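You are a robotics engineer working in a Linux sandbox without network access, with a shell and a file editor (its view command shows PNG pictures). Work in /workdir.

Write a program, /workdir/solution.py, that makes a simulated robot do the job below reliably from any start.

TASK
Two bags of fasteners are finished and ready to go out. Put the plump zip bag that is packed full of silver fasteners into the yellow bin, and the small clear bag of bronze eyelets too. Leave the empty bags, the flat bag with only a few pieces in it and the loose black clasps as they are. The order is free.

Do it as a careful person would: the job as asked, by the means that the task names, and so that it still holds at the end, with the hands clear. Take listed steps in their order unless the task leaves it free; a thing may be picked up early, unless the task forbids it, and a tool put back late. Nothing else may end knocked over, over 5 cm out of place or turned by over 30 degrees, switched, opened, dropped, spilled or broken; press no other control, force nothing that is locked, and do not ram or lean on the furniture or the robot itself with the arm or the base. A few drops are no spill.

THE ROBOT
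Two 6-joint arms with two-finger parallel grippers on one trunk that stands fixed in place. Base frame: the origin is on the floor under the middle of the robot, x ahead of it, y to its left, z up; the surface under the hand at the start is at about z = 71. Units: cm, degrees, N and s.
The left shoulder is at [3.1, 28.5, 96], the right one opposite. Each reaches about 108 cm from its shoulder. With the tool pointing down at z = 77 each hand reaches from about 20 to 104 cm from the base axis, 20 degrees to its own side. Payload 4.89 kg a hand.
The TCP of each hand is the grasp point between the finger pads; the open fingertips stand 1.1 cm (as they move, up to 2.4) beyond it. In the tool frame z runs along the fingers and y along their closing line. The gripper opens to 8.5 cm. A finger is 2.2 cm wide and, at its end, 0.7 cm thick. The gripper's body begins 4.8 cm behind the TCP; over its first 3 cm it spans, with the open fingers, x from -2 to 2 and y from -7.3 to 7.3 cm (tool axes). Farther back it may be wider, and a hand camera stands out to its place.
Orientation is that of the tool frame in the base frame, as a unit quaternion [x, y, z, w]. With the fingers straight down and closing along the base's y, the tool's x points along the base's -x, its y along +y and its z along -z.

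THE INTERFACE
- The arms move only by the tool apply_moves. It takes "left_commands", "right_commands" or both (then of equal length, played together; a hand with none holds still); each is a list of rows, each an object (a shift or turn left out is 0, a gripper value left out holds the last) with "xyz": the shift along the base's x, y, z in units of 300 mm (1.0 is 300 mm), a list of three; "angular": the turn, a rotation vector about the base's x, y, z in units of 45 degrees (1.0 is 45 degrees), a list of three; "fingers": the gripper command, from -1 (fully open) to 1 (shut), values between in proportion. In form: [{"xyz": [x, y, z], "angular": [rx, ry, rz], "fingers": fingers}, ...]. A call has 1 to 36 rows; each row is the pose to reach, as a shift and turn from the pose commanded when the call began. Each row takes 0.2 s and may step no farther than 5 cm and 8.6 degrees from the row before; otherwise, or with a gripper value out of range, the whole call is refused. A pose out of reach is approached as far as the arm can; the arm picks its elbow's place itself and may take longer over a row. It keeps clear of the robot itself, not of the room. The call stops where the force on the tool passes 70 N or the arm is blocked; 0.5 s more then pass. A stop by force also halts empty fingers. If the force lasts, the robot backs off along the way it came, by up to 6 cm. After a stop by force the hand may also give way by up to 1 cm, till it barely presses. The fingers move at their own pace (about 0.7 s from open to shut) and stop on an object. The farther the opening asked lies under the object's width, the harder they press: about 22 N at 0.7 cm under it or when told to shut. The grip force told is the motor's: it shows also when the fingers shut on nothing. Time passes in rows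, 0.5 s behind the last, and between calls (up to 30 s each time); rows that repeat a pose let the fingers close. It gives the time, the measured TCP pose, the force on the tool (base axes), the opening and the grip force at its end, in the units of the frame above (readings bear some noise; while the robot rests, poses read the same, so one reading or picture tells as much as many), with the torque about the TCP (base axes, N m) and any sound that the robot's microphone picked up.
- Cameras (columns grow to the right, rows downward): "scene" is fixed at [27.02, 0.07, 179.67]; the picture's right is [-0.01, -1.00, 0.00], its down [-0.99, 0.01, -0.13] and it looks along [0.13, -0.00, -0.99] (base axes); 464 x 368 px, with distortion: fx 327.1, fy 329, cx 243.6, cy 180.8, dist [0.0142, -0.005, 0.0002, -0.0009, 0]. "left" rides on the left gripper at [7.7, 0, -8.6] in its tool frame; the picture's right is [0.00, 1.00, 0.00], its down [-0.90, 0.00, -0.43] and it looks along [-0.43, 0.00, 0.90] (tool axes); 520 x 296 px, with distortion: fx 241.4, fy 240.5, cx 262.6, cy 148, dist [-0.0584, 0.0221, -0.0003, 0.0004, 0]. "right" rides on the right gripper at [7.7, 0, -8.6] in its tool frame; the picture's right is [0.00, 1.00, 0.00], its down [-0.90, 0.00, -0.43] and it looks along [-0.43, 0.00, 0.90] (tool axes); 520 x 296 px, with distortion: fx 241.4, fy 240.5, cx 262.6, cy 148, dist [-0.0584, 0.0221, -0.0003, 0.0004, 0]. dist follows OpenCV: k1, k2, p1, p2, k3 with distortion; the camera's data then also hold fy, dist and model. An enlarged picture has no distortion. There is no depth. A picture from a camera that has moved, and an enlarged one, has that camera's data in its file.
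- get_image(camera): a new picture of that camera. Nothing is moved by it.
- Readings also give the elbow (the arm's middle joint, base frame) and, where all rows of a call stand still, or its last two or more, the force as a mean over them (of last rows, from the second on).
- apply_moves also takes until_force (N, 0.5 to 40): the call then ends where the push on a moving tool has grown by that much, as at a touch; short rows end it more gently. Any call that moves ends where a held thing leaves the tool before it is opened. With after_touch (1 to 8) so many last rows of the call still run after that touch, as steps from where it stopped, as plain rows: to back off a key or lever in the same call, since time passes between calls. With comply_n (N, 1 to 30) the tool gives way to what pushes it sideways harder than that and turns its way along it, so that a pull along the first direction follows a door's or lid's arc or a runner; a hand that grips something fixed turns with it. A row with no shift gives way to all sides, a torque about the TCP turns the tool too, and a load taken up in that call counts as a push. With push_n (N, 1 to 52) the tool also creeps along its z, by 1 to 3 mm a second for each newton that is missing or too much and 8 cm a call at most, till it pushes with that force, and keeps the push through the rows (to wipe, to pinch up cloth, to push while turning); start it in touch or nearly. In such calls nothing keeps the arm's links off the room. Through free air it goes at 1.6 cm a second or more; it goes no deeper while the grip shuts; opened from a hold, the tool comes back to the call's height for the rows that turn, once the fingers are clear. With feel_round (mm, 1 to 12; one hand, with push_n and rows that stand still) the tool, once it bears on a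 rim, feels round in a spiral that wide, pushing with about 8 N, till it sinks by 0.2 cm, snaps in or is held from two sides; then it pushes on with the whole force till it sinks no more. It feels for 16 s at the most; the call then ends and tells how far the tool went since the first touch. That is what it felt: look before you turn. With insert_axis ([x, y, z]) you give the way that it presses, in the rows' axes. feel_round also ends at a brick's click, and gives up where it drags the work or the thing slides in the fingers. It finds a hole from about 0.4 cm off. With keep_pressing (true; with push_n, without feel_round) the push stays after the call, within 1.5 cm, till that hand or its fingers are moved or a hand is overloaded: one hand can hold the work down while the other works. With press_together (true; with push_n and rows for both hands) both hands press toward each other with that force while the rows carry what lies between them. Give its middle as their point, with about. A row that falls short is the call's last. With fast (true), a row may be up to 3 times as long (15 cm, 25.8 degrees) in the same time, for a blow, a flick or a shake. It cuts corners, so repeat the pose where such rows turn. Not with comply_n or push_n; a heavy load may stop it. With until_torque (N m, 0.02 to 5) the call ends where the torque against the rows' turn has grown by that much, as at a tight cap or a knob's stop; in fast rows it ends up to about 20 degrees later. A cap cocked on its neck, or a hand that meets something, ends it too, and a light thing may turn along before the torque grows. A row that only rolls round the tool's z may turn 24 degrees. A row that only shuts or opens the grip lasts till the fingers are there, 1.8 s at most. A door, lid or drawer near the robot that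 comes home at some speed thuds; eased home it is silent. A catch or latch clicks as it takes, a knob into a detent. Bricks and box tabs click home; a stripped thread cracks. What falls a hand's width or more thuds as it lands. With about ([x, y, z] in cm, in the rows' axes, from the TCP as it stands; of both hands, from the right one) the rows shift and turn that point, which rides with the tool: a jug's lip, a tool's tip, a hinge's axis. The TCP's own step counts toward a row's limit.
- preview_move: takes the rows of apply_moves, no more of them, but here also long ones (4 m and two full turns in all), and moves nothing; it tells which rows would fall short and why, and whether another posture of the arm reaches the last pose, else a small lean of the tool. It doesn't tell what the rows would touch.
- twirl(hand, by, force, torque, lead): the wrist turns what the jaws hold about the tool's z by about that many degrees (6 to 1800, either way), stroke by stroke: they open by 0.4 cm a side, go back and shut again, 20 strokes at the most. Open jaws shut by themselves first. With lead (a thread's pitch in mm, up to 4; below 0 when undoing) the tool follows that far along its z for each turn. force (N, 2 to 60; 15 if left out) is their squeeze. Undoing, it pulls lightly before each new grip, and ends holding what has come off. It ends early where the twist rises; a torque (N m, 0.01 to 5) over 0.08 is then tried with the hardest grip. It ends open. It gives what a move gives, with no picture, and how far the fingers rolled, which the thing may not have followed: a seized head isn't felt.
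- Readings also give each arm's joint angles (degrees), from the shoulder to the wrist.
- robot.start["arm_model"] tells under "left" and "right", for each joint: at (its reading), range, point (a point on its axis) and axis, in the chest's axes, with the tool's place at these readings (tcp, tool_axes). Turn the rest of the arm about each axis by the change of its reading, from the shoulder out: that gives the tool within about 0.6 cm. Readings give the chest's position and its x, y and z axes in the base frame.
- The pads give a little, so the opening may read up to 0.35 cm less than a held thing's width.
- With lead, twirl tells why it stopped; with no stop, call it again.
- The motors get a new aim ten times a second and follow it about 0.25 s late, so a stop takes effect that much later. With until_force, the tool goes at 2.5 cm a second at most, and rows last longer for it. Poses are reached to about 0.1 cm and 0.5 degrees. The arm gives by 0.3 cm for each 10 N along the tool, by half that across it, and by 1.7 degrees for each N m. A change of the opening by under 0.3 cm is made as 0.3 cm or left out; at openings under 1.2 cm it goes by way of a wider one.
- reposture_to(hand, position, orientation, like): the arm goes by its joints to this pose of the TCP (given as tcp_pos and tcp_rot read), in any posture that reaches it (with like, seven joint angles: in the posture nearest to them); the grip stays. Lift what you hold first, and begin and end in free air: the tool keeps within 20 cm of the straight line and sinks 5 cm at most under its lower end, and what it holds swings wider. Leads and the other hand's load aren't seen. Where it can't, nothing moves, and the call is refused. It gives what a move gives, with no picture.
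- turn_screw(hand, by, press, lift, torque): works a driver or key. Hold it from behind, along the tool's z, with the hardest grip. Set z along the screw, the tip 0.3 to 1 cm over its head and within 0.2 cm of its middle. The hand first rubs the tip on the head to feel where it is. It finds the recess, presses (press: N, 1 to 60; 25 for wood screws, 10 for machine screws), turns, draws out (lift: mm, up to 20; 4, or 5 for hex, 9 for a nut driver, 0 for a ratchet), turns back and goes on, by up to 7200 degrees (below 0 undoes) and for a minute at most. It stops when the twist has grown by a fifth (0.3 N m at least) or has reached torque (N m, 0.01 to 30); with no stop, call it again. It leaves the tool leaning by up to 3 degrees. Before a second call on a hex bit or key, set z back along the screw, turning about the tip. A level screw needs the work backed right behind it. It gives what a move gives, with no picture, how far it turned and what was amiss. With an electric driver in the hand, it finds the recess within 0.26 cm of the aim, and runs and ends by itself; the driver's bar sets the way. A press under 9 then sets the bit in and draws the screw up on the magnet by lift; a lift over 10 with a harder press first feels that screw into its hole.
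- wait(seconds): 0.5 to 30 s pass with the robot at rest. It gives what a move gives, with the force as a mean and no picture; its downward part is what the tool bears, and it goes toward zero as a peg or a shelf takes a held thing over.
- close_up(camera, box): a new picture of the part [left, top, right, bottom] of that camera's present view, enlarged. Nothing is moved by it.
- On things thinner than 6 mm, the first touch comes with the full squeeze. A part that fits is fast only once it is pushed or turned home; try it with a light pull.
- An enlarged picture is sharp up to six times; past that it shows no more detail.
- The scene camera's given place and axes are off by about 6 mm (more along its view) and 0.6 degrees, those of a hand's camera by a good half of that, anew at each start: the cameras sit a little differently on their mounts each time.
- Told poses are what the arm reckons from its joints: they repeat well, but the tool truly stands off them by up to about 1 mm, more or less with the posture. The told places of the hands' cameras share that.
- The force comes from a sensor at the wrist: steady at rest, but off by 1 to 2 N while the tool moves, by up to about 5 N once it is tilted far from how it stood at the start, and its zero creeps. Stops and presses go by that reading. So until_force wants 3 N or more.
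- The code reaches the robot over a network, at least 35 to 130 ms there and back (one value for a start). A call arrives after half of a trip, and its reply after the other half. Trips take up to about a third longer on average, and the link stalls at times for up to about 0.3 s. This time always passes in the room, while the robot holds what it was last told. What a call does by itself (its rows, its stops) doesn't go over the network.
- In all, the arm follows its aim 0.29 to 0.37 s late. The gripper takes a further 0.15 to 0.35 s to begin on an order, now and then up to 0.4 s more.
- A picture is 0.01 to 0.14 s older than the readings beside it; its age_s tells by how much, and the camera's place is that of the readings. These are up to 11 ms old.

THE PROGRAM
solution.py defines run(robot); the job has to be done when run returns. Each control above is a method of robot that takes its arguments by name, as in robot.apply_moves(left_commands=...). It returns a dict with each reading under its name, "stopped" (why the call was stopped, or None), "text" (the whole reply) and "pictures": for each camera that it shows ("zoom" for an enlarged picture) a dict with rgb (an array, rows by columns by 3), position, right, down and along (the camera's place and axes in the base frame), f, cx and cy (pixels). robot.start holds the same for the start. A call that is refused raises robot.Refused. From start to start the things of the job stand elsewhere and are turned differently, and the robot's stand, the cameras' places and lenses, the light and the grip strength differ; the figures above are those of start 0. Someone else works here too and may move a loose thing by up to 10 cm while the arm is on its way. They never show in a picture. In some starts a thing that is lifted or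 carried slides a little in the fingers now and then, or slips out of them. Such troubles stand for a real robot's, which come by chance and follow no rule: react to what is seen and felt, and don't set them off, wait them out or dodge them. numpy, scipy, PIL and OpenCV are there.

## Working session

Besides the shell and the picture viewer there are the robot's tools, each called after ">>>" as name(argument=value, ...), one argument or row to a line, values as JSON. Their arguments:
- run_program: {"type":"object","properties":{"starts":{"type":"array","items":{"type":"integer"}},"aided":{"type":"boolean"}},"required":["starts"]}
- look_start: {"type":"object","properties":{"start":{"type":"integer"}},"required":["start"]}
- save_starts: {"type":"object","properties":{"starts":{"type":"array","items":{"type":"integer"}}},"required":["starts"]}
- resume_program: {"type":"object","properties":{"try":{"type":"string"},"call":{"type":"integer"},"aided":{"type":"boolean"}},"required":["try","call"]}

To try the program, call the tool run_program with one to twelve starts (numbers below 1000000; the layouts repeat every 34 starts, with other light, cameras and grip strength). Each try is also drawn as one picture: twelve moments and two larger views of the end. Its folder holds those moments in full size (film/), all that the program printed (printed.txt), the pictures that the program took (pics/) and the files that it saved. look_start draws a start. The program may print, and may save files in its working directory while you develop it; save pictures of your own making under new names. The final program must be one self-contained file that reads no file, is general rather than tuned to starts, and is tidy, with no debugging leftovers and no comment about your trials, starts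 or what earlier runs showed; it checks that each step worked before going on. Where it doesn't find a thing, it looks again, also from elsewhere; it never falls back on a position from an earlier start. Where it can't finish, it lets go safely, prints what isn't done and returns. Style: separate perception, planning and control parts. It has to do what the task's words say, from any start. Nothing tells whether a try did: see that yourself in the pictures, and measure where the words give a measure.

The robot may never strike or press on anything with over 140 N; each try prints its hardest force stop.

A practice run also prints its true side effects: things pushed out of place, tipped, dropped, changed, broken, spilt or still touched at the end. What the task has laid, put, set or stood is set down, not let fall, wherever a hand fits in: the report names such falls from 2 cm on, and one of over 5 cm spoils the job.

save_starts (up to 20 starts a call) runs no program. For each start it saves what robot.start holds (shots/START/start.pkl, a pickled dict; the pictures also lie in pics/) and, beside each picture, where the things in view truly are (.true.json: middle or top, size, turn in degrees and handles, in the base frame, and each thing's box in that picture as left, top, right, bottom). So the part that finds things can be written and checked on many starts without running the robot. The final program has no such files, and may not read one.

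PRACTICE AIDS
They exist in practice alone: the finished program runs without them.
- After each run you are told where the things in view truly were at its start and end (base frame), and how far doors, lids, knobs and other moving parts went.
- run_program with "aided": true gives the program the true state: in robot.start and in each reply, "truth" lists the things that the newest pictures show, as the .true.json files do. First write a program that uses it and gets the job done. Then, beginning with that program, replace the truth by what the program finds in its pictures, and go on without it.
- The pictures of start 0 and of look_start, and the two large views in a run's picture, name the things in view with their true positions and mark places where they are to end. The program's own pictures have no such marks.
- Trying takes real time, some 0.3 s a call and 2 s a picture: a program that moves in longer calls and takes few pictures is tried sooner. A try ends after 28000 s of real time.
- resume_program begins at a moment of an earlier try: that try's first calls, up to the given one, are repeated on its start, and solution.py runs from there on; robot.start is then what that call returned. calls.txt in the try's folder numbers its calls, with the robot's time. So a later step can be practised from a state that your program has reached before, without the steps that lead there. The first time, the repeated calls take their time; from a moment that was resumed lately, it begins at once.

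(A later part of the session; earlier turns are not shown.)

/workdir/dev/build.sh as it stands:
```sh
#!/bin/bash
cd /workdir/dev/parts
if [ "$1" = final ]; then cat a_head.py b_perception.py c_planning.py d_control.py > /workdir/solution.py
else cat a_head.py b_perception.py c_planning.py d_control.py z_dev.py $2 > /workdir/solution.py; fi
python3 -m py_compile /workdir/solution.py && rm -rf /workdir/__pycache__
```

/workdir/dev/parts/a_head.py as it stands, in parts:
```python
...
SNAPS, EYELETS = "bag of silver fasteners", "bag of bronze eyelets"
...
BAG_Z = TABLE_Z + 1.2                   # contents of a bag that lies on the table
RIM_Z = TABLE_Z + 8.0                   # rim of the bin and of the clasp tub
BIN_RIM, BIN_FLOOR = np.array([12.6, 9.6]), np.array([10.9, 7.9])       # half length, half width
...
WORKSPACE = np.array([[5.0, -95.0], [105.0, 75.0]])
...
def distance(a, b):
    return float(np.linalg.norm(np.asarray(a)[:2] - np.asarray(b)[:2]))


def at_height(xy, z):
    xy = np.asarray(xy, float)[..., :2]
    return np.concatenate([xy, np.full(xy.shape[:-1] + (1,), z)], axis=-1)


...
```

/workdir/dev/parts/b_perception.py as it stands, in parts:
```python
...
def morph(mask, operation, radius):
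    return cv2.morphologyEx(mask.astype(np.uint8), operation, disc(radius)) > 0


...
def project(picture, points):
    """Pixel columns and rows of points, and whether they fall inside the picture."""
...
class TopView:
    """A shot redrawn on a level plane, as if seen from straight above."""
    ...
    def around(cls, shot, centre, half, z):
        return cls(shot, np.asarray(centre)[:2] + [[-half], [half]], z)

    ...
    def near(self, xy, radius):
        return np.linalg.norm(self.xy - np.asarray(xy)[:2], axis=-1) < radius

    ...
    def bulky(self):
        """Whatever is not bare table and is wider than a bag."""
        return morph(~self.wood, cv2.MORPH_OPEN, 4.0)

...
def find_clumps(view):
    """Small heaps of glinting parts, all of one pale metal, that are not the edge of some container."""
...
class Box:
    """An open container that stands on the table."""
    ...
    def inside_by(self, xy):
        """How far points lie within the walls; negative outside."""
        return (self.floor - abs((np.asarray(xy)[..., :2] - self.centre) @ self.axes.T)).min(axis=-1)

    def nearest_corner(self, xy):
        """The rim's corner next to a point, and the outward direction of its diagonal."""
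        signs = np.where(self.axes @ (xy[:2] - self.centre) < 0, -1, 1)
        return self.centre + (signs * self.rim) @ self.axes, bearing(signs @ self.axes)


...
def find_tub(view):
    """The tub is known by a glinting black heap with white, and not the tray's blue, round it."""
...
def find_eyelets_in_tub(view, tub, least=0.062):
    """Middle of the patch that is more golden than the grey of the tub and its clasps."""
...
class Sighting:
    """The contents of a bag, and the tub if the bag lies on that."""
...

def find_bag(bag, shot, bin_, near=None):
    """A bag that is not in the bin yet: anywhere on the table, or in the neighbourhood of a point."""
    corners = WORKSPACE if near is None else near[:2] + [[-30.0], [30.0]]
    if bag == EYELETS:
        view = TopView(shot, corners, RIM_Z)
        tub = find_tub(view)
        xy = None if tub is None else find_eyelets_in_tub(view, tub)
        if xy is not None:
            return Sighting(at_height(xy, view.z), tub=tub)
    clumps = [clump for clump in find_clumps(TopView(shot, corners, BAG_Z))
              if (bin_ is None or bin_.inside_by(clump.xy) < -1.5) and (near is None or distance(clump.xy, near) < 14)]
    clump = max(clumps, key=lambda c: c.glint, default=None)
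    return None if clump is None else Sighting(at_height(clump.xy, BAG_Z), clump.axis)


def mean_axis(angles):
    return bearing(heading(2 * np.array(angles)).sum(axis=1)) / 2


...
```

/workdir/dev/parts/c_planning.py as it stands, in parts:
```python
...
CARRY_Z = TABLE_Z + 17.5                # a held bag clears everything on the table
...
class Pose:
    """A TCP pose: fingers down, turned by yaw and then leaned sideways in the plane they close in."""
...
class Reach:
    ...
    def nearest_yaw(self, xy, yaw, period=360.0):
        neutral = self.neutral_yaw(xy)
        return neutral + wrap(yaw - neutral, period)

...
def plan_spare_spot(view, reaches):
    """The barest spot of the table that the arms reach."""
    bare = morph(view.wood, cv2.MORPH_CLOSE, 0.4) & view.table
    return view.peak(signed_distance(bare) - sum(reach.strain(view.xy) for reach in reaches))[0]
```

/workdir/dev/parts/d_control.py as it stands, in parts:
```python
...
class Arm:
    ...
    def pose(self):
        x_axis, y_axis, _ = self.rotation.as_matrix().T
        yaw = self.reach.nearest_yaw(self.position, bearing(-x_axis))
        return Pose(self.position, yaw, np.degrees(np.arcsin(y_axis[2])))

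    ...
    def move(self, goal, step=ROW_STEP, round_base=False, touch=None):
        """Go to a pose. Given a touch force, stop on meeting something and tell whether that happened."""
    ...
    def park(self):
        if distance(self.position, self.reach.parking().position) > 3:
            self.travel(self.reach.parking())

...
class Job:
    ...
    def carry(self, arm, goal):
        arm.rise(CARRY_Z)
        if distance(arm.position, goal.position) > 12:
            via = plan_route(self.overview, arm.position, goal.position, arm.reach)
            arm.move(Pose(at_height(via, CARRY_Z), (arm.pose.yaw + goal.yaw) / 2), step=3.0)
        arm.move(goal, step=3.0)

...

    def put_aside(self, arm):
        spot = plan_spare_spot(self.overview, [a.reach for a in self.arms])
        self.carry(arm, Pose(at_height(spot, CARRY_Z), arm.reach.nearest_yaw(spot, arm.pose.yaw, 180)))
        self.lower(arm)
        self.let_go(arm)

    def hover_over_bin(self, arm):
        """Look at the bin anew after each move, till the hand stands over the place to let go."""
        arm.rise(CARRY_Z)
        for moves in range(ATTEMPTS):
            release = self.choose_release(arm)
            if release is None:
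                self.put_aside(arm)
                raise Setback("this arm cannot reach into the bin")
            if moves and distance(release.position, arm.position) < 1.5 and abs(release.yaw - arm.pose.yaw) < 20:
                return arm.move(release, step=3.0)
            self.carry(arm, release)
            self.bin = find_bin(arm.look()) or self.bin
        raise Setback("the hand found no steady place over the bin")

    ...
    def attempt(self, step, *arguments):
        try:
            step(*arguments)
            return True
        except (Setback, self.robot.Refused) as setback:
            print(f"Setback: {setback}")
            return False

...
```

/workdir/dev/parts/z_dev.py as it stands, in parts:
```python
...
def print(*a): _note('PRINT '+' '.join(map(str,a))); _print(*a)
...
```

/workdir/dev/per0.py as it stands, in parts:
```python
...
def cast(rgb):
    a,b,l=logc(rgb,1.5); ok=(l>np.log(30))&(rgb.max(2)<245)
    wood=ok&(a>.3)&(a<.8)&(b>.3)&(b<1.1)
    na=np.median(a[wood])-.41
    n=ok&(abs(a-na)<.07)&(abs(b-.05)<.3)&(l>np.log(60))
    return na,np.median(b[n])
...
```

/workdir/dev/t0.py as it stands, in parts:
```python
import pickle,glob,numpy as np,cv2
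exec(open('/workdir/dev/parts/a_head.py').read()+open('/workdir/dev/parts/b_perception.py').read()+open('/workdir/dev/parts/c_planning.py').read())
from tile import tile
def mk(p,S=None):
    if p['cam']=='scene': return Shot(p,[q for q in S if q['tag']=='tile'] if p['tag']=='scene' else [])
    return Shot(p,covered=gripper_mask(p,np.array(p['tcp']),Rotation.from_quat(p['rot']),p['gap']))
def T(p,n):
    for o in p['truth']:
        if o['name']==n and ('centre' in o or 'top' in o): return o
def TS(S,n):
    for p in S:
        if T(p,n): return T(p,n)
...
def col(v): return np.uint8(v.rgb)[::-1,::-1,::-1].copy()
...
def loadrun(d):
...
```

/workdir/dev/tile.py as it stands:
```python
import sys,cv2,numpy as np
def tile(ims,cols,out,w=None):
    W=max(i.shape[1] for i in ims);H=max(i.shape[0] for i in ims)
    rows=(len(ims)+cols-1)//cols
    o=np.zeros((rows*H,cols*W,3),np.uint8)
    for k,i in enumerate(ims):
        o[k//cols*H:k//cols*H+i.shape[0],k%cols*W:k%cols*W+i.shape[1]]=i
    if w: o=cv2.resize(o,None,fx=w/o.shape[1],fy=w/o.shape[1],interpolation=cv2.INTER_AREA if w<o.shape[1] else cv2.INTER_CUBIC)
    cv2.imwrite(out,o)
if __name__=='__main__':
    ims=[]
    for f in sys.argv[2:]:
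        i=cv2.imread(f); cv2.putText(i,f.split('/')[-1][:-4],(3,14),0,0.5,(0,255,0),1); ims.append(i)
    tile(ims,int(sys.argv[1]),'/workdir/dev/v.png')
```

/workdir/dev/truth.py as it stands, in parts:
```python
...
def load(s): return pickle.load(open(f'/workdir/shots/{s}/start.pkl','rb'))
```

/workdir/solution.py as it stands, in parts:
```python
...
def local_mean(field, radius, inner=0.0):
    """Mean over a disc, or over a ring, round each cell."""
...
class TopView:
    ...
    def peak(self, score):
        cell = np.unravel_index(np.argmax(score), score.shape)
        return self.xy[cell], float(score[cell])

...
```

>>> run_program(
  starts=[191,192,193,194,195,196,197,198,199,200,201,203],
  aided=true,
)

```text
start 191: the program ran to its end; ended at 351 s after 222 calls; force stops 0; side effects: none; picture: runs/020_start191/film.png
truly, at the start (base frame, cm): filled snap bag middle [53.8, 9.9, 71.9], turned 106.0 degrees; dispatch bin top [31.0, 16.8, 71.4], turned 28.0 degrees; bronze eyelet bag middle [71.1, -15.2, 79.6], turned -170.0 degrees; empty zip bag middle [70.5, 16.5, 73.1]; snap socket middle [68.2, 34.1, 71.6], turned 15.0 degrees; snap stud middle [67.0, 34.9, 71.6], turned 55.0 degrees; part-filled zip bag middle [67.3, 35.0, 71.6]; snap socket middle [66.6, 36.1, 71.6], turned 95.0 degrees; empty zip bag middle [69.0, 12.0, 73.0]; snap socket middle [68.1, 35.6, 71.6], turned -65.0 degrees; snap stud middle [69.2, 34.9, 71.6], turned -105.0 degrees; empty zip bag middle [72.9, 17.7, 72.3]; snap stud middle [67.7, 36.9, 71.6], turned -25.0 degrees; empty zip bag middle [72.2, 15.4, 72.3]; snap tray middle [62.7, 40.0, 73.5], turned 132.0 degrees; snap stud middle [69.2, 36.4, 71.6], turned 175.0 degrees
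truly, at the end (base frame, cm): filled snap bag middle [31.5, 13.9, 72.4]; dispatch bin top [31.0, 16.8, 71.4], turned 28.0 degrees; bronze eyelet bag middle [29.0, 18.9, 72.5]
Setback: the bag is no longer where it was seen
Setback: the bag is no longer where it was seen
Setback: the bag is no longer where it was seen
Setback: the bag is no longer where it was seen
Setback: the bag is no longer where it was seen
Setback: the bag is no longer where it was seen
Not done: the bag of silver fasteners is not in the bin.
The bag of bronze eyelets is in the bin.

start 192: the program ran to its end; ended at 226 s after 130 calls; force stops 0; side effects: none; picture: runs/020_start192/film.png
truly, at the start (base frame, cm): filled snap bag middle [59.7, 1.5, 71.9], turned 60.0 degrees; dispatch bin top [30.3, 17.6, 71.4], turned -86.0 degrees; bronze eyelet bag middle [78.1, -22.3, 79.6], turned -170.0 degrees; snap tray middle [69.7, 33.0, 73.5], turned 132.0 degrees; snap socket middle [73.7, 29.1, 71.6], turned 95.0 degrees; snap stud middle [74.1, 27.8, 71.6], turned 55.0 degrees; part-filled zip bag middle [74.4, 28.0, 71.6]; snap stud middle [74.7, 29.8, 71.6], turned -25.0 degrees; snap socket middle [75.2, 28.5, 71.6], turned -65.0 degrees; snap socket middle [75.2, 27.0, 71.6], turned 15.0 degrees; snap socket middle [75.8, 30.6, 71.6], turned -145.0 degrees; snap stud middle [76.2, 29.4, 71.6], turned 175.0 degrees; snap stud middle [76.3, 27.8, 71.6], turned -105.0 degrees; snap socket middle [77.3, 28.6, 71.6], turned 135.0 degrees; stray snap socket middle [56.4, 29.5, 71.2], turned 135.0 degrees; navy thread cone middle [57.5, -17.3, 76.6], turned 135.0 degrees
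truly, at the end (base frame, cm): filled snap bag middle [33.0, 18.8, 72.1]; dispatch bin top [30.3, 17.6, 71.4], turned -86.0 degrees; bronze eyelet bag middle [27.4, 17.1, 72.5]
Setback: the bag is not between the fingers
The bag of silver fasteners is in the bin.
The bag of bronze eyelets is in the bin.

start 193: the program ran to its end; ended at 239 s after 131 calls; force stops 0; side effects: none; picture: runs/020_start193/film.png
truly, at the start (base frame, cm): filled snap bag middle [48.0, -5.0, 71.9], turned -15.0 degrees; dispatch bin top [28.9, 12.9, 71.4], turned -162.0 degrees; bronze eyelet bag middle [71.1, -22.3, 79.6], turned -170.0 degrees; clasp tub middle [64.5, -23.1, 75.0], turned 130.0 degrees; navy thread cone middle [50.5, -17.3, 76.6], turned 135.0 degrees; empty zip bag middle [70.5, 9.4, 73.1]; empty zip bag middle [69.0, 5.0, 73.0]; steel ruler middle [84.0, -40.9, 71.0], turned -163.0 degrees; empty zip bag middle [71.4, 5.0, 72.7]; empty zip bag middle [76.7, -5.0, 73.5]; empty zip bag middle [72.2, 8.3, 72.3]; empty zip bag middle [78.1, -5.2, 73.3]; empty zip bag middle [72.9, 10.7, 72.3]; empty zip bag middle [72.3, 2.8, 72.7]; empty zip bag middle [76.9, -4.0, 73.3]; stray snap socket middle [49.4, 29.5, 71.2], turned 135.0 degrees
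truly, at the end (base frame, cm): filled snap bag middle [29.2, 10.4, 72.4]; dispatch bin top [28.9, 12.9, 71.4], turned -162.0 degrees; bronze eyelet bag middle [28.1, 14.9, 72.8]
Setback: the bag is not between the fingers
The bag of silver fasteners is in the bin.
The bag of bronze eyelets is in the bin.

start 194: the program ran to its end; ended at 188 s after 104 calls; force stops 0; side effects: none; picture: runs/020_start194/film.png
truly, at the start (base frame, cm): filled snap bag middle [43.4, -9.3, 71.9], turned 178.0 degrees; dispatch bin top [32.4, 12.8, 71.4], turned -40.0 degrees; bronze eyelet bag middle [71.1, -22.3, 79.6], turned -170.0 degrees; empty zip bag middle [70.5, 9.4, 73.1]; empty zip bag middle [69.0, 5.0, 73.0]; stray snap socket middle [49.4, 29.5, 71.2], turned 135.0 degrees; empty zip bag middle [71.4, 5.0, 72.7]; snap stud middle [67.0, 27.8, 71.6], turned 55.0 degrees; empty zip bag middle [72.2, 8.3, 72.3]; empty zip bag middle [72.9, 10.6, 72.3]; part-filled zip bag middle [67.3, 28.0, 71.6]; snap socket middle [68.2, 27.0, 71.6], turned 15.0 degrees; snap tray middle [62.6, 33.0, 73.5], turned 132.0 degrees; snap socket middle [66.6, 29.1, 71.6], turned 95.0 degrees; dispatch bin middle [32.4, 12.8, 75.0], turned -40.0 degrees; snap socket middle [68.1, 28.5, 71.6], turned -65.0 degrees
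truly, at the end (base frame, cm): filled snap bag middle [30.6, 9.6, 72.4]; dispatch bin top [32.4, 12.8, 71.4], turned -40.0 degrees; bronze eyelet bag middle [34.5, 14.9, 72.4]
The bag of silver fasteners is in the bin.
The bag of bronze eyelets is in the bin.

start 195: the program ran to its end; ended at 233 s after 134 calls; force stops 0; side effects: none; picture: runs/020_start195/film.png
truly, at the start (base frame, cm): filled snap bag middle [46.3, -2.5, 71.9], turned 126.0 degrees; dispatch bin top [25.5, 18.7, 71.4], turned 0.0 degrees; bronze eyelet bag middle [74.6, -18.8, 79.6], turned -170.0 degrees; clasp tub middle [68.0, -19.6, 75.0], turned 130.0 degrees; navy thread cone middle [54.0, -13.8, 76.6], turned 135.0 degrees; stray snap socket middle [52.9, 33.1, 71.2], turned 135.0 degrees; snap tray middle [66.2, 36.5, 73.5], turned 132.0 degrees; snap stud middle [70.6, 31.3, 71.6], turned 55.0 degrees; part-filled zip bag middle [70.8, 31.5, 71.6]; snap socket middle [71.7, 30.5, 71.6], turned 15.0 degrees; snap socket middle [70.1, 32.6, 71.6], turned 95.0 degrees; empty zip bag middle [74.0, 12.9, 73.1]; snap socket middle [71.7, 32.1, 71.6], turned -65.0 degrees; snap stud middle [72.7, 31.3, 71.6], turned -105.0 degrees; snap stud middle [71.2, 33.4, 71.6], turned -25.0 degrees; snap stud middle [72.7, 32.9, 71.6], turned 175.0 degrees
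truly, at the end (base frame, cm): filled snap bag middle [25.6, 14.8, 72.4]; dispatch bin top [25.5, 18.6, 71.4], turned 0.0 degrees; bronze eyelet bag middle [27.0, 19.9, 73.0]
Setback: the bag is not between the fingers
The bag of silver fasteners is in the bin.
The bag of bronze eyelets is in the bin.

start 196: the program ran to its end; ended at 184 s after 104 calls; force stops 0; side effects: none; picture: runs/020_start196/film.png
truly, at the start (base frame, cm): filled snap bag middle [45.3, -8.0, 71.9], turned 174.0 degrees; dispatch bin top [31.5, 10.5, 71.4], turned -70.0 degrees; bronze eyelet bag middle [78.1, -22.3, 79.6], turned -170.0 degrees; navy thread cone middle [57.5, -17.3, 76.6], turned 135.0 degrees; stray snap socket middle [56.4, 29.5, 71.2], turned 135.0 degrees; snap tray middle [69.7, 33.0, 73.5], turned 132.0 degrees; snap stud middle [74.1, 27.8, 71.6], turned 55.0 degrees; part-filled zip bag middle [74.4, 28.0, 71.6]; snap socket middle [73.7, 29.1, 71.6], turned 95.0 degrees; snap socket middle [75.2, 27.0, 71.6], turned 15.0 degrees; snap socket middle [75.2, 28.5, 71.6], turned -65.0 degrees; snap stud middle [74.7, 29.8, 71.6], turned -25.0 degrees; empty zip bag middle [77.5, 9.4, 73.1]; clasp tub middle [71.6, -23.1, 75.0], turned 130.0 degrees; snap stud middle [76.3, 27.8, 71.6], turned -105.0 degrees; bright brass button middle [44.7, 27.9, 71.3], turned -165.0 degrees
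truly, at the end (base frame, cm): filled snap bag middle [34.3, 10.7, 72.4]; dispatch bin top [31.5, 10.5, 71.4], turned -70.0 degrees; bronze eyelet bag middle [28.2, 8.6, 72.3]
The bag of silver fasteners is in the bin.
The bag of bronze eyelets is in the bin.

start 197: the program ran to its end; ended at 184 s after 106 calls; force stops 0; side effects: none; picture: runs/020_start197/film.png
truly, at the start (base frame, cm): filled snap bag middle [58.7, 0.8, 71.9], turned 90.0 degrees; dispatch bin top [39.6, 12.7, 71.4], turned 68.0 degrees; bronze eyelet bag middle [74.6, -18.8, 79.6], turned -170.0 degrees; clasp tub middle [68.0, -19.6, 75.0], turned 130.0 degrees; snap tray middle [66.2, 36.5, 73.5], turned 132.0 degrees; snap stud middle [70.6, 31.3, 71.6], turned 55.0 degrees; snap socket middle [70.1, 32.6, 71.6], turned 95.0 degrees; part-filled zip bag middle [70.8, 31.5, 71.6]; snap socket middle [71.7, 30.5, 71.6], turned 15.0 degrees; snap socket middle [71.7, 32.1, 71.6], turned -65.0 degrees; snap stud middle [71.2, 33.4, 71.6], turned -25.0 degrees; snap stud middle [72.7, 31.3, 71.6], turned -105.0 degrees; snap stud middle [72.7, 32.9, 71.6], turned 175.0 degrees; snap socket middle [72.3, 34.1, 71.6], turned -145.0 degrees; snap socket middle [73.8, 32.1, 71.6], turned 135.0 degrees; stray snap socket middle [52.9, 33.1, 71.2], turned 135.0 degrees
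truly, at the end (base frame, cm): filled snap bag middle [41.8, 11.1, 72.2]; dispatch bin top [39.6, 12.7, 71.4], turned 68.0 degrees; bronze eyelet bag middle [38.1, 14.0, 72.7]
The bag of silver fasteners is in the bin.
The bag of bronze eyelets is in the bin.

start 198: the program ran to its end; ended at 238 s after 126 calls; force stops 0; side effects: none; picture: runs/020_start198/film.png
truly, at the start (base frame, cm): filled snap bag middle [63.0, 13.1, 71.9], turned 139.0 degrees; dispatch bin top [30.6, 19.6, 71.4], turned -143.0 degrees; bronze eyelet bag middle [78.1, -22.3, 79.6], turned -170.0 degrees; clasp tub middle [71.6, -23.1, 75.0], turned 130.0 degrees; navy thread cone middle [57.5, -17.3, 76.6], turned 135.0 degrees; stray snap socket middle [56.4, 29.5, 71.2], turned 135.0 degrees; bright brass button middle [44.7, 27.9, 71.3], turned -165.0 degrees; dished antique brass button middle [46.1, 30.6, 71.3], turned 155.0 degrees; pearl-faced button middle [46.8, 32.6, 71.3], turned -105.0 degrees; flat antique brass button middle [43.9, 29.7, 71.3], turned 135.0 degrees; dark-faced brass button middle [44.2, 31.6, 71.3], turned -145.0 degrees; snap tray middle [69.7, 33.0, 73.5], turned 132.0 degrees; bright brass button middle [44.8, 33.7, 71.3], turned -125.0 degrees; small button middle [53.0, 39.0, 71.2], turned -101.0 degrees; small button middle [51.7, 39.7, 71.2], turned -132.0 degrees; small button middle [50.2, 39.3, 71.2], turned 135.0 degrees
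truly, at the end (base frame, cm): filled snap bag middle [31.7, 16.3, 72.4]; dispatch bin top [30.6, 19.6, 71.4], turned -143.0 degrees; bronze eyelet bag middle [28.6, 21.8, 72.4]
Setback: the bag is not between the fingers
The bag of silver fasteners is in the bin.
The bag of bronze eyelets is in the bin.

start 199: the program ran to its end; ended at 348 s after 221 calls; force stops 0; side effects: none; picture: runs/020_start199/film.png
truly, at the start (base frame, cm): filled snap bag middle [66.7, -1.0, 71.9], turned -120.0 degrees; dispatch bin top [54.2, 16.5, 71.4], turned 153.0 degrees; bronze eyelet bag middle [81.7, -18.8, 79.6], turned -170.0 degrees; clasp tub middle [75.1, -19.6, 75.0], turned 130.0 degrees; navy thread cone middle [61.1, -13.8, 76.6], turned 135.0 degrees; snap tray middle [73.3, 36.5, 73.5], turned 132.0 degrees; snap socket middle [77.2, 32.6, 71.6], turned 95.0 degrees; snap stud middle [78.3, 33.4, 71.6], turned -25.0 degrees; snap stud middle [77.7, 31.3, 71.6], turned 55.0 degrees; part-filled zip bag middle [77.9, 31.5, 71.6]; snap socket middle [79.3, 34.1, 71.6], turned -145.0 degrees; snap socket middle [78.7, 32.1, 71.6], turned -65.0 degrees; stray snap socket middle [60.0, 33.1, 71.2], turned 135.0 degrees; snap stud middle [79.8, 32.9, 71.6], turned 175.0 degrees; snap socket middle [78.8, 30.5, 71.6], turned 15.0 degrees; snap stud middle [79.8, 31.3, 71.6], turned -105.0 degrees
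truly, at the end (base frame, cm): filled snap bag middle [53.4, 14.4, 72.4]; dispatch bin top [54.2, 16.5, 71.4], turned 153.0 degrees; bronze eyelet bag middle [57.1, 19.1, 72.5]
Setback: the bag is no longer where it was seen
Setback: the bag is no longer where it was seen
Setback: the bag is no longer where it was seen
Setback: the bag is no longer where it was seen
Setback: the bag is no longer where it was seen
Setback: the bag is no longer where it was seen
Not done: the bag of silver fasteners is not in the bin.
The bag of bronze eyelets is in the bin.

start 200: the program ran to its end; ended at 430 s after 259 calls; force stops 0; side effects: none; picture: runs/020_start200/film.png
truly, at the start (base frame, cm): filled snap bag middle [51.1, 20.4, 71.9], turned 120.0 degrees; dispatch bin top [31.7, 13.9, 71.4], turned -134.0 degrees; bronze eyelet bag middle [78.1, -22.3, 79.6], turned -170.0 degrees; clasp tub middle [71.6, -23.1, 75.0], turned 130.0 degrees; navy thread cone middle [57.5, -17.3, 76.6], turned 135.0 degrees; stray snap socket middle [56.4, 29.5, 71.2], turned 135.0 degrees; dished antique brass button middle [46.1, 30.6, 71.3], turned 155.0 degrees; pearl-faced button middle [46.8, 32.6, 71.3], turned -105.0 degrees; bright brass button middle [44.7, 27.9, 71.3], turned -165.0 degrees; flat antique brass button middle [43.9, 29.7, 71.3], turned 135.0 degrees; dark-faced brass button middle [44.2, 31.6, 71.3], turned -145.0 degrees; bright brass button middle [44.8, 33.7, 71.3], turned -125.0 degrees; small button middle [53.0, 39.0, 71.2], turned -101.0 degrees; small button middle [50.2, 39.3, 71.2], turned 135.0 degrees; small button middle [51.7, 39.7, 71.2], turned -132.0 degrees; flat antique brass button middle [42.6, 33.1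, 71.3], turned 175.0 degrees
truly, at the end (base frame, cm): filled snap bag middle [33.0, 11.9, 72.4]; dispatch bin top [31.7, 13.9, 71.4], turned -134.0 degrees; bronze eyelet bag middle [29.9, 15.7, 72.9]
Setback: the bag was not found
Setback: the bag is no longer where it was seen
Setback: the bag is no longer where it was seen
Setback: the bag is no longer where it was seen
Setback: the bag was not found
Setback: the bag is no longer where it was seen
Not done: the bag of silver fasteners is not in the bin.
The bag of bronze eyelets is in the bin.

start 201: the program ran to its end; ended at 355 s after 229 calls; force stops 0; side effects: none; picture: runs/020_start201/film.png
truly, at the start (base frame, cm): filled snap bag middle [57.0, 19.2, 71.9], turned 12.0 degrees; dispatch bin top [38.1, 8.6, 71.4], turned 144.0 degrees; bronze eyelet bag middle [78.1, -22.3, 79.6], turned -170.0 degrees; navy thread cone middle [57.5, -17.3, 76.6], turned 135.0 degrees; stray snap socket middle [56.4, 29.5, 71.2], turned 135.0 degrees; clasp tub middle [71.6, -23.1, 75.0], turned 130.0 degrees; snap tray middle [69.7, 33.0, 73.5], turned 132.0 degrees; dished antique brass button middle [46.1, 30.6, 71.3], turned 155.0 degrees; bright brass button middle [44.7, 27.9, 71.3], turned -165.0 degrees; snap socket middle [73.7, 29.1, 71.6], turned 95.0 degrees; snap stud middle [74.1, 27.8, 71.6], turned 55.0 degrees; pearl-faced button middle [46.8, 32.6, 71.3], turned -105.0 degrees; part-filled zip bag middle [74.4, 28.0, 71.6]; snap socket middle [75.2, 27.0, 71.6], turned 15.0 degrees; flat antique brass button middle [43.9, 29.7, 71.3], turned 135.0 degrees; snap stud middle [74.7, 29.8, 71.6], turned -25.0 degrees
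truly, at the end (base frame, cm): filled snap bag middle [41.3, 11.9, 72.3]; dispatch bin top [38.1, 8.6, 71.4], turned 144.0 degrees; bronze eyelet bag middle [38.7, 5.7, 72.4]
Setback: the bag is not between the fingers
Setback: the bag is no longer where it was seen
Setback: the bag is no longer where it was seen
Setback: the bag is no longer where it was seen
Setback: the bag is no longer where it was seen
Setback: the bag is no longer where it was seen
Not done: the bag of silver fasteners is not in the bin.
The bag of bronze eyelets is in the bin.

start 203: the program ran to its end; ended at 175 s after 103 calls; force stops 0; side effects: none; picture: runs/020_start203/film.png
truly, at the start (base frame, cm): filled snap bag middle [53.9, 5.9, 71.9], turned -166.0 degrees; dispatch bin top [27.2, 17.6, 71.4], turned 177.0 degrees; bronze eyelet bag middle [71.1, -15.2, 79.6], turned -170.0 degrees; clasp tub middle [64.5, -16.0, 75.0], turned 130.0 degrees; navy thread cone middle [50.5, -10.2, 76.6], turned 135.0 degrees; snap tray middle [62.6, 40.0, 73.5], turned 132.0 degrees; snap socket middle [68.7, 37.7, 71.6], turned -145.0 degrees; snap stud middle [67.7, 36.9, 71.6], turned -25.0 degrees; snap socket middle [66.6, 36.1, 71.6], turned 95.0 degrees; snap stud middle [69.2, 36.4, 71.6], turned 175.0 degrees; snap socket middle [68.1, 35.6, 71.6], turned -65.0 degrees; part-filled zip bag middle [67.3, 35.0, 71.6]; snap stud middle [67.0, 34.9, 71.6], turned 55.0 degrees; snap socket middle [70.3, 35.6, 71.6], turned 135.0 degrees; snap stud middle [69.2, 34.9, 71.6], turned -105.0 degrees; snap socket middle [68.2, 34.1, 71.6], turned 15.0 degrees
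truly, at the end (base frame, cm): filled snap bag middle [27.2, 14.1, 72.4]; dispatch bin top [27.2, 17.6, 71.4], turned 177.0 degrees; bronze eyelet bag middle [27.5, 20.5, 72.7]
The bag of silver fasteners is in the bin.
The bag of bronze eyelets is in the bin.
```

```bash
cd /workdir/dev; cat > v21.py <<'EOF'
from t0 import *
ims=[]
for s in (191,199,200,201):
    S,L=loadrun(f'../runs/020_start{s}')
    for p,sh in [(p,sh) for p,sh in L if p['tag']=='scene' and sh.enlarged][2:5]:
        K=find_clumps(TopView(sh,WORKSPACE,BAG_Z))
        if K:
            print(s,p['n'],K); v=TopView.around(sh,K[0].xy,16,BAG_Z)
            ims+=[col(v),(np.dstack([v.wood,v.bulky,v.table]).astype(np.uint8)[::-1,::-1]*120).copy()]; break
tile(ims,8,'v.png')
EOF
python3 v21.py
```

```text
191 92 [Clump(xy=array([ 61.55110603, -24.88901602]), axis=np.float64(-176.39872551020457), glint=np.float64(4.382286145455307))]
199 91 [Clump(xy=array([ 70.49969193, -28.50616143]), axis=np.float64(-138.44529890019442), glint=np.float64(5.294933544264899))]
200 92 [Clump(xy=array([ 70.48324275, -31.92210145]), axis=np.float64(156.36947614816336), glint=np.float64(3.8522137668397693))]
201 119 [Clump(xy=array([ 69.13599409, -32.82926829]), axis=np.float64(155.45793518357817), glint=np.float64(4.5451326875223055))]
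```

View /workdir/dev/v.png

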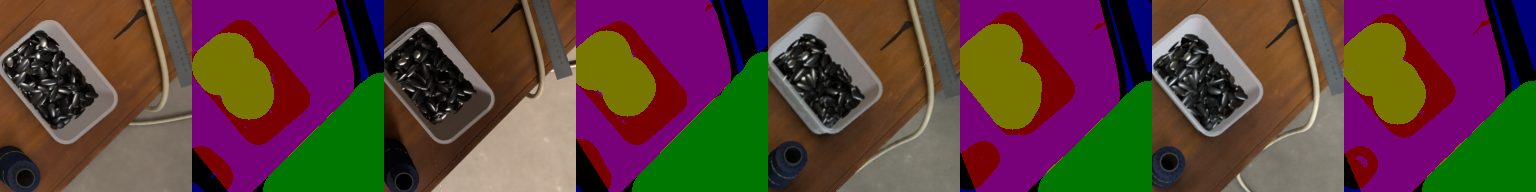

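```bash
cd /workdir/dev/parts; python3 - <<'EOF'
s=open('b_perception.py').read()
s=s.replace("        return morph(~self.wood, cv2.MORPH_OPEN, 4.0)","        return morph(morph(~self.wood, cv2.MORPH_CLOSE, 0.4), cv2.MORPH_OPEN, 4.0)")
s=s.replace('''    def nearest_corner(self, xy):''','''    def covers(self, camera, point):
        """Whether the line of sight to a point passes through the box's opening."""
        crossing = camera + (point - camera) * (camera[2] - RIM_Z) / (camera[2] - point[2])
        return (abs(self.axes @ (crossing[:2] - self.centre)) < self.rim + 0.5).all()

    def nearest_corner(self, xy):''')
a=s.index("def find_bag("); b=s.index("def mean_axis")
s=s[:a]+'''def find_bag(bag, shot, bin_, near=None):
    """A bag that is not in the bin yet: anywhere on the table, or in the neighbourhood of a point."""
    corners = WORKSPACE if near is None else near[:2] + [[-30.0], [30.0]]
    view = TopView(shot, corners, RIM_Z)
    tub = find_tub(view)
    if bag == EYELETS and tub and (xy := find_eyelets_in_tub(view, tub)) is not None:
        return Sighting(at_height(xy, RIM_Z), tub=tub)
    for clump in sorted(find_clumps(TopView(shot, corners, BAG_Z)), key=lambda c: -c.glint):
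        position = at_height(clump.xy, BAG_Z)
        boxed = any(box.covers(shot.position, position) for box in (bin_, tub) if box)
        if not boxed and (near is None or distance(position, near) < 14):
            return Sighting(position, clump.axis)
    return None


'''+s[b:]
open('b_perception.py','w').write(s)
EOF
cd ..; cat > v22.py <<'EOF'
from t0 import *
import sys
from multiprocessing import Pool
def one(d):
    out=[];S,L=loadrun(d); last={}; b=TS(S,'dispatch bin'); B=Box(np.array(b.get('centre',b.get('top'))[:2]),b['yaw']+90,BIN_RIM,BIN_FLOOR); ns=0
    for p,sh in L:
        for n in('filled snap bag','bronze eyelet bag'):
            if T(p,n): last[n]=T(p,n)['centre']
        if p['cam']=='scene' and not sh.enlarged: continue
        if p['cam']!='scene' and (p['tcp'][2]<95 or p['gap']<7): continue
        ns+=p['cam']=='scene'
        if ns>4: break
        free=[c for c in last.values() if c[2]<73.2 and B.inside_by(np.array(c))<0 and distance(c,B.centre)>11]
        raw=[k for k in find_clumps(TopView(sh,WORKSPACE,BAG_Z)) if not any(distance(k.xy,c)<4 for c in last.values())]
        if raw: out.append(f'{d[8:]} {p["n"]} {p["cam"]} raw false {np.round(raw[0].xy)} {raw[0].glint:.1f}')
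        r=find_bag(SNAPS,sh,B)
        vis=[c for c in free if project(p,np.array(c))[2]]
        if r is None: out.append('ok' if not vis else f'{d[8:]} {p["n"]} {p["cam"]} MISS {vis}')
        else: out.append('ok' if any(distance(r.position,c)<4.5 for c in free) else f'{d[8:]} {p["n"]} {p["cam"]} FALSE {r.position}')
    return out
if __name__=='__main__':
    R=sum(Pool(2).map(one,sum([sorted(glob.glob('../runs/'+g)) for g in sys.argv[1:]],[])),[]); print(R.count('ok'),'ok'); print('\n'.join(r for r in R if r!='ok'))
EOF
time python3 v22.py '017_*' '018_*' '020_*' '019_start2[456]'
```

```text
389 ok

real	4m31.289s
user	7m2.746s
sys	0m54.849s
```

```bash
cd /workdir/dev/parts; python3 - <<'EOF'
s=open('d_control.py').read()
s=s.replace('''    def put_aside(self, arm):
        spot = plan_spare_spot(self.overview, [a.reach for a in self.arms])
        self.carry(arm, Pose(at_height(spot, CARRY_Z), arm.reach.nearest_yaw(spot, arm.pose.yaw, 180)))
''','''    def put_aside(self, arm):
        """Set the bag down on bare table, where either arm can take it up again."""
        spot = plan_spare_spot(self.overview, [a.reach for a in self.arms])
        self.attempt(self.carry, arm, Pose(at_height(spot, CARRY_Z), arm.reach.nearest_yaw(spot, arm.pose.yaw, 180)))
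''')
s=s.replace('''            if moves and distance(release.position, arm.position) < 1.5 and abs(release.yaw - arm.pose.yaw) < 20:
                return arm.move(release, step=3.0)
            self.carry(arm, release)
''','''            settled = distance(release.position, arm.position) < 1.5 and abs(release.yaw - arm.pose.yaw) < 20
            self.carry(arm, release)
            if moves and settled:
                return
''')
open('d_control.py','w').write(s)
EOF
cat > y_tmp.py <<'EOF'

_ca=Job.choose_arm
def _choose(self,sighting):
    if not getattr(self,'_forced',False):
        self._forced=True; self.arms[0].park(); return self.arms[1]
    return _ca(self,sighting)
Job.choose_arm=_choose
EOF
../build.sh dev y_tmp.py
```

```text
(no output)
```

>>> run_program(
  starts=[206,224],
  aided=true,
)

```text
start 206: the program ran to its end; ended at 262 s after 160 calls; force stops 0; side effects: none; picture: runs/021_start206/film.png
truly, at the start (base frame, cm): filled snap bag middle [61.8, 21.8, 71.9], turned -113.0 degrees; dispatch bin top [19.9, 26.0, 71.3], turned 26.0 degrees; bronze eyelet bag middle [74.6, -18.8, 79.6], turned -170.0 degrees; dispatch bin middle [19.8, 26.0, 74.9], turned 26.0 degrees; bright brass button middle [41.2, 31.4, 71.3], turned -165.0 degrees; flat antique brass button middle [40.4, 33.2, 71.3], turned 135.0 degrees; dark-faced brass button middle [40.7, 35.1, 71.3], turned -145.0 degrees; flat antique brass button middle [39.1, 36.6, 71.3], turned 175.0 degrees; dished antique brass button middle [42.6, 34.1, 71.3], turned 155.0 degrees; bright brass button middle [41.2, 37.3, 71.3], turned -125.0 degrees; pearl-faced button middle [43.2, 36.1, 71.3], turned -105.0 degrees; small button middle [46.7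, 42.8, 71.2], turned 135.0 degrees; navy thread cone middle [54.0, -13.8, 76.6], turned 135.0 degrees; stray snap socket middle [52.9, 33.1, 71.2], turned 135.0 degrees; small button middle [46.6, 44.5, 71.2], turned 166.0 degrees; small button middle [45.8, 45.8, 71.2], turned -163.0 degrees
truly, at the end (base frame, cm): filled snap bag middle [25.1, 20.3, 72.1]; dispatch bin top [19.9, 26.0, 71.3], turned 26.0 degrees; bronze eyelet bag middle [22.7, 22.1, 72.8]
Setback: this arm cannot reach into the bin
The bag of silver fasteners is in the bin.
The bag of bronze eyelets is in the bin.

start 224: the program ran to its end; ended at 239 s after 128 calls; force stops 0; side effects: none; picture: runs/021_start224/film.png
truly, at the start (base frame, cm): filled snap bag middle [57.5, 21.5, 71.9], turned -100.0 degrees; dispatch bin top [21.3, 29.0, 71.3], turned 46.0 degrees; bronze eyelet bag middle [74.6, -11.7, 79.6], turned -170.0 degrees; dispatch bin middle [21.2, 29.0, 74.9], turned 46.0 degrees; bright brass button middle [41.2, 38.5, 71.3], turned -165.0 degrees; flat antique brass button middle [40.4, 40.3, 71.3], turned 135.0 degrees; dark-faced brass button middle [40.7, 42.2, 71.3], turned -145.0 degrees; dished antique brass button middle [42.6, 41.2, 71.3], turned 155.0 degrees; flat antique brass button middle [39.1, 43.7, 71.3], turned 175.0 degrees; bright brass button middle [41.2, 44.3, 71.3], turned -125.0 degrees; pearl-faced button middle [43.2, 43.2, 71.3], turned -105.0 degrees; stray snap socket middle [52.9, 40.1, 71.2], turned 135.0 degrees; small button middle [46.7, 49.9, 71.2], turned 135.0 degrees; navy thread cone middle [54.0, -6.7, 76.6], turned 135.0 degrees; small button middle [48.1, 50.3, 71.2], turned -132.0 degrees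; small button middle [49.5, 49.6, 71.2], turned -101.0 degrees
truly, at the end (base frame, cm): filled snap bag middle [24.9, 28.8, 71.9]; dispatch bin top [21.3, 29.0, 71.3], turned 46.0 degrees; bronze eyelet bag middle [25.6, 26.2, 72.6]
Setback: the bag is not between the fingers
The bag of silver fasteners is in the bin.
The bag of bronze eyelets is in the bin.
```

```bash
cd /workdir; dev/build.sh final; python3 -m pyflakes solution.py 2>&1 | head; awk 'length>120{print FILENAME": "FNR": "length}' solution.py; wc -l solution.py; sed -n '/^class Job/,$p' solution.py
```

```text
python3.13: No module named pyflakes
solution.py: 305: 124
solution.py: 368: 123
solution.py: 532: 121
solution.py: 640: 123
930 solution.py
class Job:
    def __init__(self, robot):
        self.robot = robot
        self.arms = [Arm(robot, "right"), Arm(robot, "left")]
        self.overview = None            # the table as the scene camera last saw it
        self.bin = None
        self.placed = {}                # bag -> where it lies in the bin
        self.failed_yaws = []

    # Looking

    def survey(self):
        for arm in self.arms:
            arm.park()
        picture = self.robot.get_image(camera="scene")["pictures"]["scene"]
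        height, width = picture["rgb"].shape[:2]
        boxes = [[width * i // 3, height * j // 3, width * (i + 1) // 3, height * (j + 1) // 3]
                 for i in range(3) for j in range(3)]
        shot = Shot(picture, [self.robot.close_up(camera="scene", box=box)["pictures"]["zoom"] for box in boxes])
        self.overview = TopView(shot, WORKSPACE, BAG_Z)
        return shot

    def shots_of_table(self):
        """The scene camera's shot, and then, for as long as more are wanted, the hands' from all over the table."""
        yield self.survey()
        for arm in self.arms:
            for xy in np.mgrid[30:75:22, -55:30:40].reshape(2, -1).T:
                if min(self.arms, key=lambda a: a.reach.radius(xy)) is arm:
                    arm.travel(Pose(arm.reach.viewpoint(xy, LOOK_Z + 8), 0.0))
                    yield arm.look()
            arm.park()

    def search(self, bag):
        sighting, bin_ = None, None
        for shot in self.shots_of_table():
            bin_ = bin_ or find_bin(shot)
            sighting = sighting or find_bag(bag, shot, bin_)
            if sighting and bin_:
                self.bin = bin_
                return sighting
        raise Setback("the bag was not found" if bin_ else "the bin was not found")

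    def inspect(self, arm, bag, sighting):
        """Look at the bag from three sides, which also cancels the error of the camera's mount."""
        position = arm.reach.viewpoint(sighting.position, LOOK_Z)
        shots = []
        for turn in (-120, 0, 120):
            arm.travel(Pose(position, arm.reach.neutral_yaw(position) + turn))
            shots.append(arm.look())
        pairs = [(found, shot) for shot in shots if (found := find_bag(bag, shot, self.bin, sighting.position))]
        for count in (3, 2):
            for chosen in combinations(pairs[::-1], count):
                if agreed := combine(*zip(*chosen)):
                    return agreed, shots
        raise Setback("the bag is no longer where it was seen")

    # Picking

    def choose_arm(self, sighting):
        able = [arm for arm in self.arms if arm.reach.radius(sighting.position) < Reach.FAR]
        if not able:
            raise Setback("the bag is out of reach")
        chosen = min(able, key=lambda arm: arm.reach.strain(sighting.position) + 3 * arm.reach.strain(self.bin.centre))
        for arm in self.arms:
            if arm is not chosen:
                arm.park()
        return chosen

    def grip_on_table(self, arm, sighting, shots):
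        grasp = plan_table_grasp(sighting, shots, arm.reach, self.failed_yaws)
        arm.set_gap(TABLE_GRASP_GAP)
        arm.move(Pose(arm.reach.viewpoint(grasp.position, CARRY_Z), grasp.yaw))
        arm.move(grasp.at(CARRY_Z - 3))
        touched = arm.move(grasp, step=0.5, touch=TOUCH_FORCE)
        middle = glint_near(arm.look(), grasp.position, grasp.position[2] - 1.3, 3.0)
        if middle is None or distance(middle, grasp.position) > 2.0:
            raise Setback("the bag is not between the fingers")
        self.failed_yaws.append(grasp.yaw)
        if touched and arm.position[2] > grasp.position[2] + 1.0:
            raise Setback("the hand met something on its way down")
        if touched:
            arm.move(grasp.at(arm.position[2] + 0.3))
        arm.set_gap(0.0)

    def grip_on_tub(self, arm, sighting):
        grasp = plan_tub_grasp(sighting, arm.reach)
        arm.set_gap(TUB_GRASP_GAP)
        arm.move(grasp.at(grasp.position[2] + 10))
        arm.move(grasp.at(grasp.position[2] + 5), step=2.0)
        touched = arm.move(grasp, step=0.4, touch=TOUCH_FORCE)
        if touched and arm.position[2] > grasp.position[2] + 0.7:
            raise Setback("the hand met something on its way down")
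        if not eyelets_near(arm.look(), sighting):
            raise Setback("the bag is not between the fingers")
        arm.set_gap(7.0, 6.3, 5.6, 5.0, 4.0, 3.0, 0.0)      # in steps, so that the clasps settle instead of jamming

    def pick(self, bag):
        sighting = self.search(bag)
        arm = self.choose_arm(sighting)
        arm.set_gap(OPEN_GAP)
        sighting, shots = self.inspect(arm, bag, sighting)
        if sighting.tub is None:
            self.grip_on_table(arm, sighting, shots)
        else:
            self.grip_on_tub(arm, sighting)
        if not HELD_GAP < arm.gap < THICK_GAP:
            reason = "the fingers closed on " + ("more than the bag" if arm.holding else "nothing")
            arm.set_gap(RELEASE_GAP)
            raise Setback(reason)
        for pose in plan_lift(sighting, arm.pose):
            arm.move(pose, step=1.5)
        self.failed_yaws.clear()
        return arm

    # Placing

    def carry(self, arm, goal):
        arm.rise(CARRY_Z)
        if distance(arm.position, goal.position) > 12:
            via = plan_route(self.overview, arm.position, goal.position, arm.reach)
            arm.move(Pose(at_height(via, CARRY_Z), (arm.pose.yaw + goal.yaw) / 2), step=3.0)
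        arm.move(goal, step=3.0)

    def choose_release(self, arm):
        poses = plan_releases(self.bin, list(self.placed.values()), arm.reach, arm.pose)
        return next((pose for pose in poses[:40] if arm.can_reach(pose.at(TABLE_Z + 3))), None)

    def lower(self, arm):
        """Lower the bag till it is borne; False if it meets something well above the ground."""
        pose = arm.pose
        touched = arm.move(pose.at(TABLE_Z + 5.5), step=0.5, touch=3.0)
        if touched and arm.position[2] > TABLE_Z + 6.5:
            return False
        if touched or arm.move(pose.at(TABLE_Z + 2.9), step=0.2, touch=3.0):
            arm.move(pose.at(arm.position[2] + 0.15))
        return True

    def let_go(self, arm):
        arm.set_gap(RELEASE_GAP)
        arm.move(arm.pose.at(arm.position[2] + 5), step=1.0)
        arm.rise(LOOK_Z - 3)

    def put_aside(self, arm):
        """Set the bag down on bare table, where either arm can take it up again."""
        spot = plan_spare_spot(self.overview, [a.reach for a in self.arms])
        self.attempt(self.carry, arm, Pose(at_height(spot, CARRY_Z), arm.reach.nearest_yaw(spot, arm.pose.yaw, 180)))
        self.lower(arm)
        self.let_go(arm)

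    def hover_over_bin(self, arm):
        """Look at the bin anew after each move, till the hand stands over the place to let go."""
        arm.rise(CARRY_Z)
        for moves in range(ATTEMPTS):
            release = self.choose_release(arm)
            if release is None:
                self.put_aside(arm)
                raise Setback("this arm cannot reach into the bin")
            settled = distance(release.position, arm.position) < 1.5 and abs(release.yaw - arm.pose.yaw) < 20
            self.carry(arm, release)
            if moves and settled:
                return
            self.bin = find_bin(arm.look()) or self.bin
        raise Setback("the hand found no steady place over the bin")

    def lower_into_bin(self, arm):
        """The bin may be moved while the hand goes down: in doubt, rise and see whether it was."""
        doubted = None
        for _ in range(ATTEMPTS):
            self.hover_over_bin(arm)
            unmoved = doubted is not None and distance(doubted, self.bin.centre) < 1.5
            if self.lower(arm):
                if unmoved or bin_floor_near(arm.look(), arm.position):
                    return
                doubted = self.bin.centre
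        raise Setback("the bag could not be lowered into the bin")

    def confirm(self, arm, bag):
        """Check that the bag lies in the bin, under the hand."""
        shot = arm.look()
        self.bin = find_bin(shot) or self.bin
        middle = glint_near(shot, arm.position, BAG_Z + 0.4, 7.0)
        if middle is None or self.bin.inside_by(middle) < 0:
            raise Setback("the bag does not lie in the bin")
        self.placed[bag] = middle

    def place(self, arm, bag):
        try:
            self.lower_into_bin(arm)
        except Slip:
            if self.bin.inside_by(arm.position) < -4:
                raise
            print(f"The {bag} slipped out over the bin.")
        self.let_go(arm)
        self.confirm(arm, bag)

    # The whole job

    def holder(self):
        return next((arm for arm in self.arms if arm.holding), None)

    def deliver(self, bag):
        self.place(self.holder() or self.pick(bag), bag)

    def review(self):
        """Strike off a bag that is still to be seen outside the bin."""
        shot = self.survey()
        self.bin = find_bin(shot) or self.bin
        for bag in self.placed:
            if find_bag(bag, shot, self.bin):
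                del self.placed[bag]
                break

    def attempt(self, step, *arguments):
        try:
            step(*arguments)
            return True
        except (Setback, self.robot.Refused) as setback:
            print(f"Setback: {setback}")
            return False

    def run(self):
        attempts = {SNAPS: ATTEMPTS, EYELETS: ATTEMPTS}
        while due := [bag for bag in attempts if attempts[bag] and bag not in self.placed]:
            bag = due[0]
            attempts[bag] -= 1
            self.attempt(self.deliver, bag)
            if not attempts[bag] and self.holder():
                self.attempt(self.put_aside, self.holder())
            if len(self.placed) == len(attempts):
                self.attempt(self.review)
        for arm in self.arms:
            self.attempt(arm.park)
        for bag in attempts:
            print(f"The {bag} is in the bin." if bag in self.placed else f"Not done: the {bag} is not in the bin.")


def run(robot):
    Job(robot).run()
```

```bash
cd /workdir/dev; cat > v23.py <<'EOF'
from t0 import *
import sys
from multiprocessing import Pool
def st(shot,xy,z,r):
    view = TopView.around(shot, xy, r + 5.0, z)
    return view.peak(local_mean(view.sparkle * view.seen, 1.8) * view.near(xy, r))
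def one(d):
    S=pickle.load(open(d+'/shots.pkl','rb')); out=[]; tint=None; first=True
    for p in S:
        if p['tag']!='hand': continue
        z=p['tcp'][2]; sh=mk(p)
        if z<95 and tint is not None: sh.cast[:2]=tint
        tint=sh.cast[:2]; t=np.array(p['tcp'])
        if 93<z<95 and 5<p['gap']<6: out.append(('confirm',st(sh,t,72.6,7)[1],d[8:]))
        if z<75 and p['gap']>7:
            b=T(p,'filled snap bag'); on=b is not None and distance(b['centre'],t)<3
            out.append(('low on' if on else 'low off',st(sh,t,72.2,3)[1],d[8:]))
        if z<78 and p['gap']<2:
            v=TopView.around(sh,t,6,71.4); out.append(('gold',np.median(v.gold[v.seen&(v.yellow>.3)]),d[8:]))
            if first: out.append(('empty bin',st(prev,t,72.6,7)[1],d[8:])); first=False
        prev=sh
    return out
if __name__=='__main__':
    R=sum(Pool(2).map(one,sum([sorted(glob.glob('../runs/'+g)) for g in sys.argv[1:]],[])),[])
    for k in('confirm','low on','low off','gold'):
        x=sorted([(round(r[1],2),r[2]) for r in R if r[0]==k]); print(k,len(x),x[:4],x[len(x)//2][0],x[-3:])
EOF
python3 v23.py '017_*' '018_*' '020_*' '021_*'; cd ..; for n in 305 368 532 640; do sed -n ${n}p solution.py; done
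```

```text
confirm 67 [(0.23, '021_start206'), (0.25, '020_start197'), (0.25, '020_start198'), (0.26, '017_start122')] 0.37 [(0.48, '018_start174'), (0.5, '018_start170'), (0.5, '020_start199')]
low on 35 [(0.42, '021_start206'), (0.48, '017_start112'), (0.49, '017_start145'), (0.49, '020_start201')] 0.6 [(0.75, '020_start196'), (0.77, '020_start199'), (0.88, '017_start137')]
low off 10 [(0.08, '020_start195'), (0.13, '018_start181'), (0.13, '021_start224'), (0.19, '020_start192')] 0.21 [(0.27, '018_start184'), (0.32, '020_start198'), (0.47, '020_start201')]
gold 67 [(np.float64(0.38), '017_start104'), (np.float64(0.4), '020_start191'), (np.float64(0.42), '021_start206'), (np.float64(0.44), '020_start203')] 0.72 [(np.float64(1.14), '017_start122'), (np.float64(1.18), '020_start199'), (np.float64(1.19), '021_start224')]
    return fit_box(view, ramp(np.minimum(view.gold - 0.5, view.yellow - 0.75), -0.15, 0.15), BIN_RIM, BIN_FLOOR, middle, 12)
    rays = [(s.position - shot.position) / np.linalg.norm(s.position - shot.position) for s, shot in zip(sightings, shots)]
    """Poses over the bin, best first: clear of the walls and the plate, beside other bags, close to the present pose."""
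            poses.append(Pose(position, start.yaw + t * (goal.yaw - start.yaw), start.tilt + t * (goal.tilt - start.tilt)))
```

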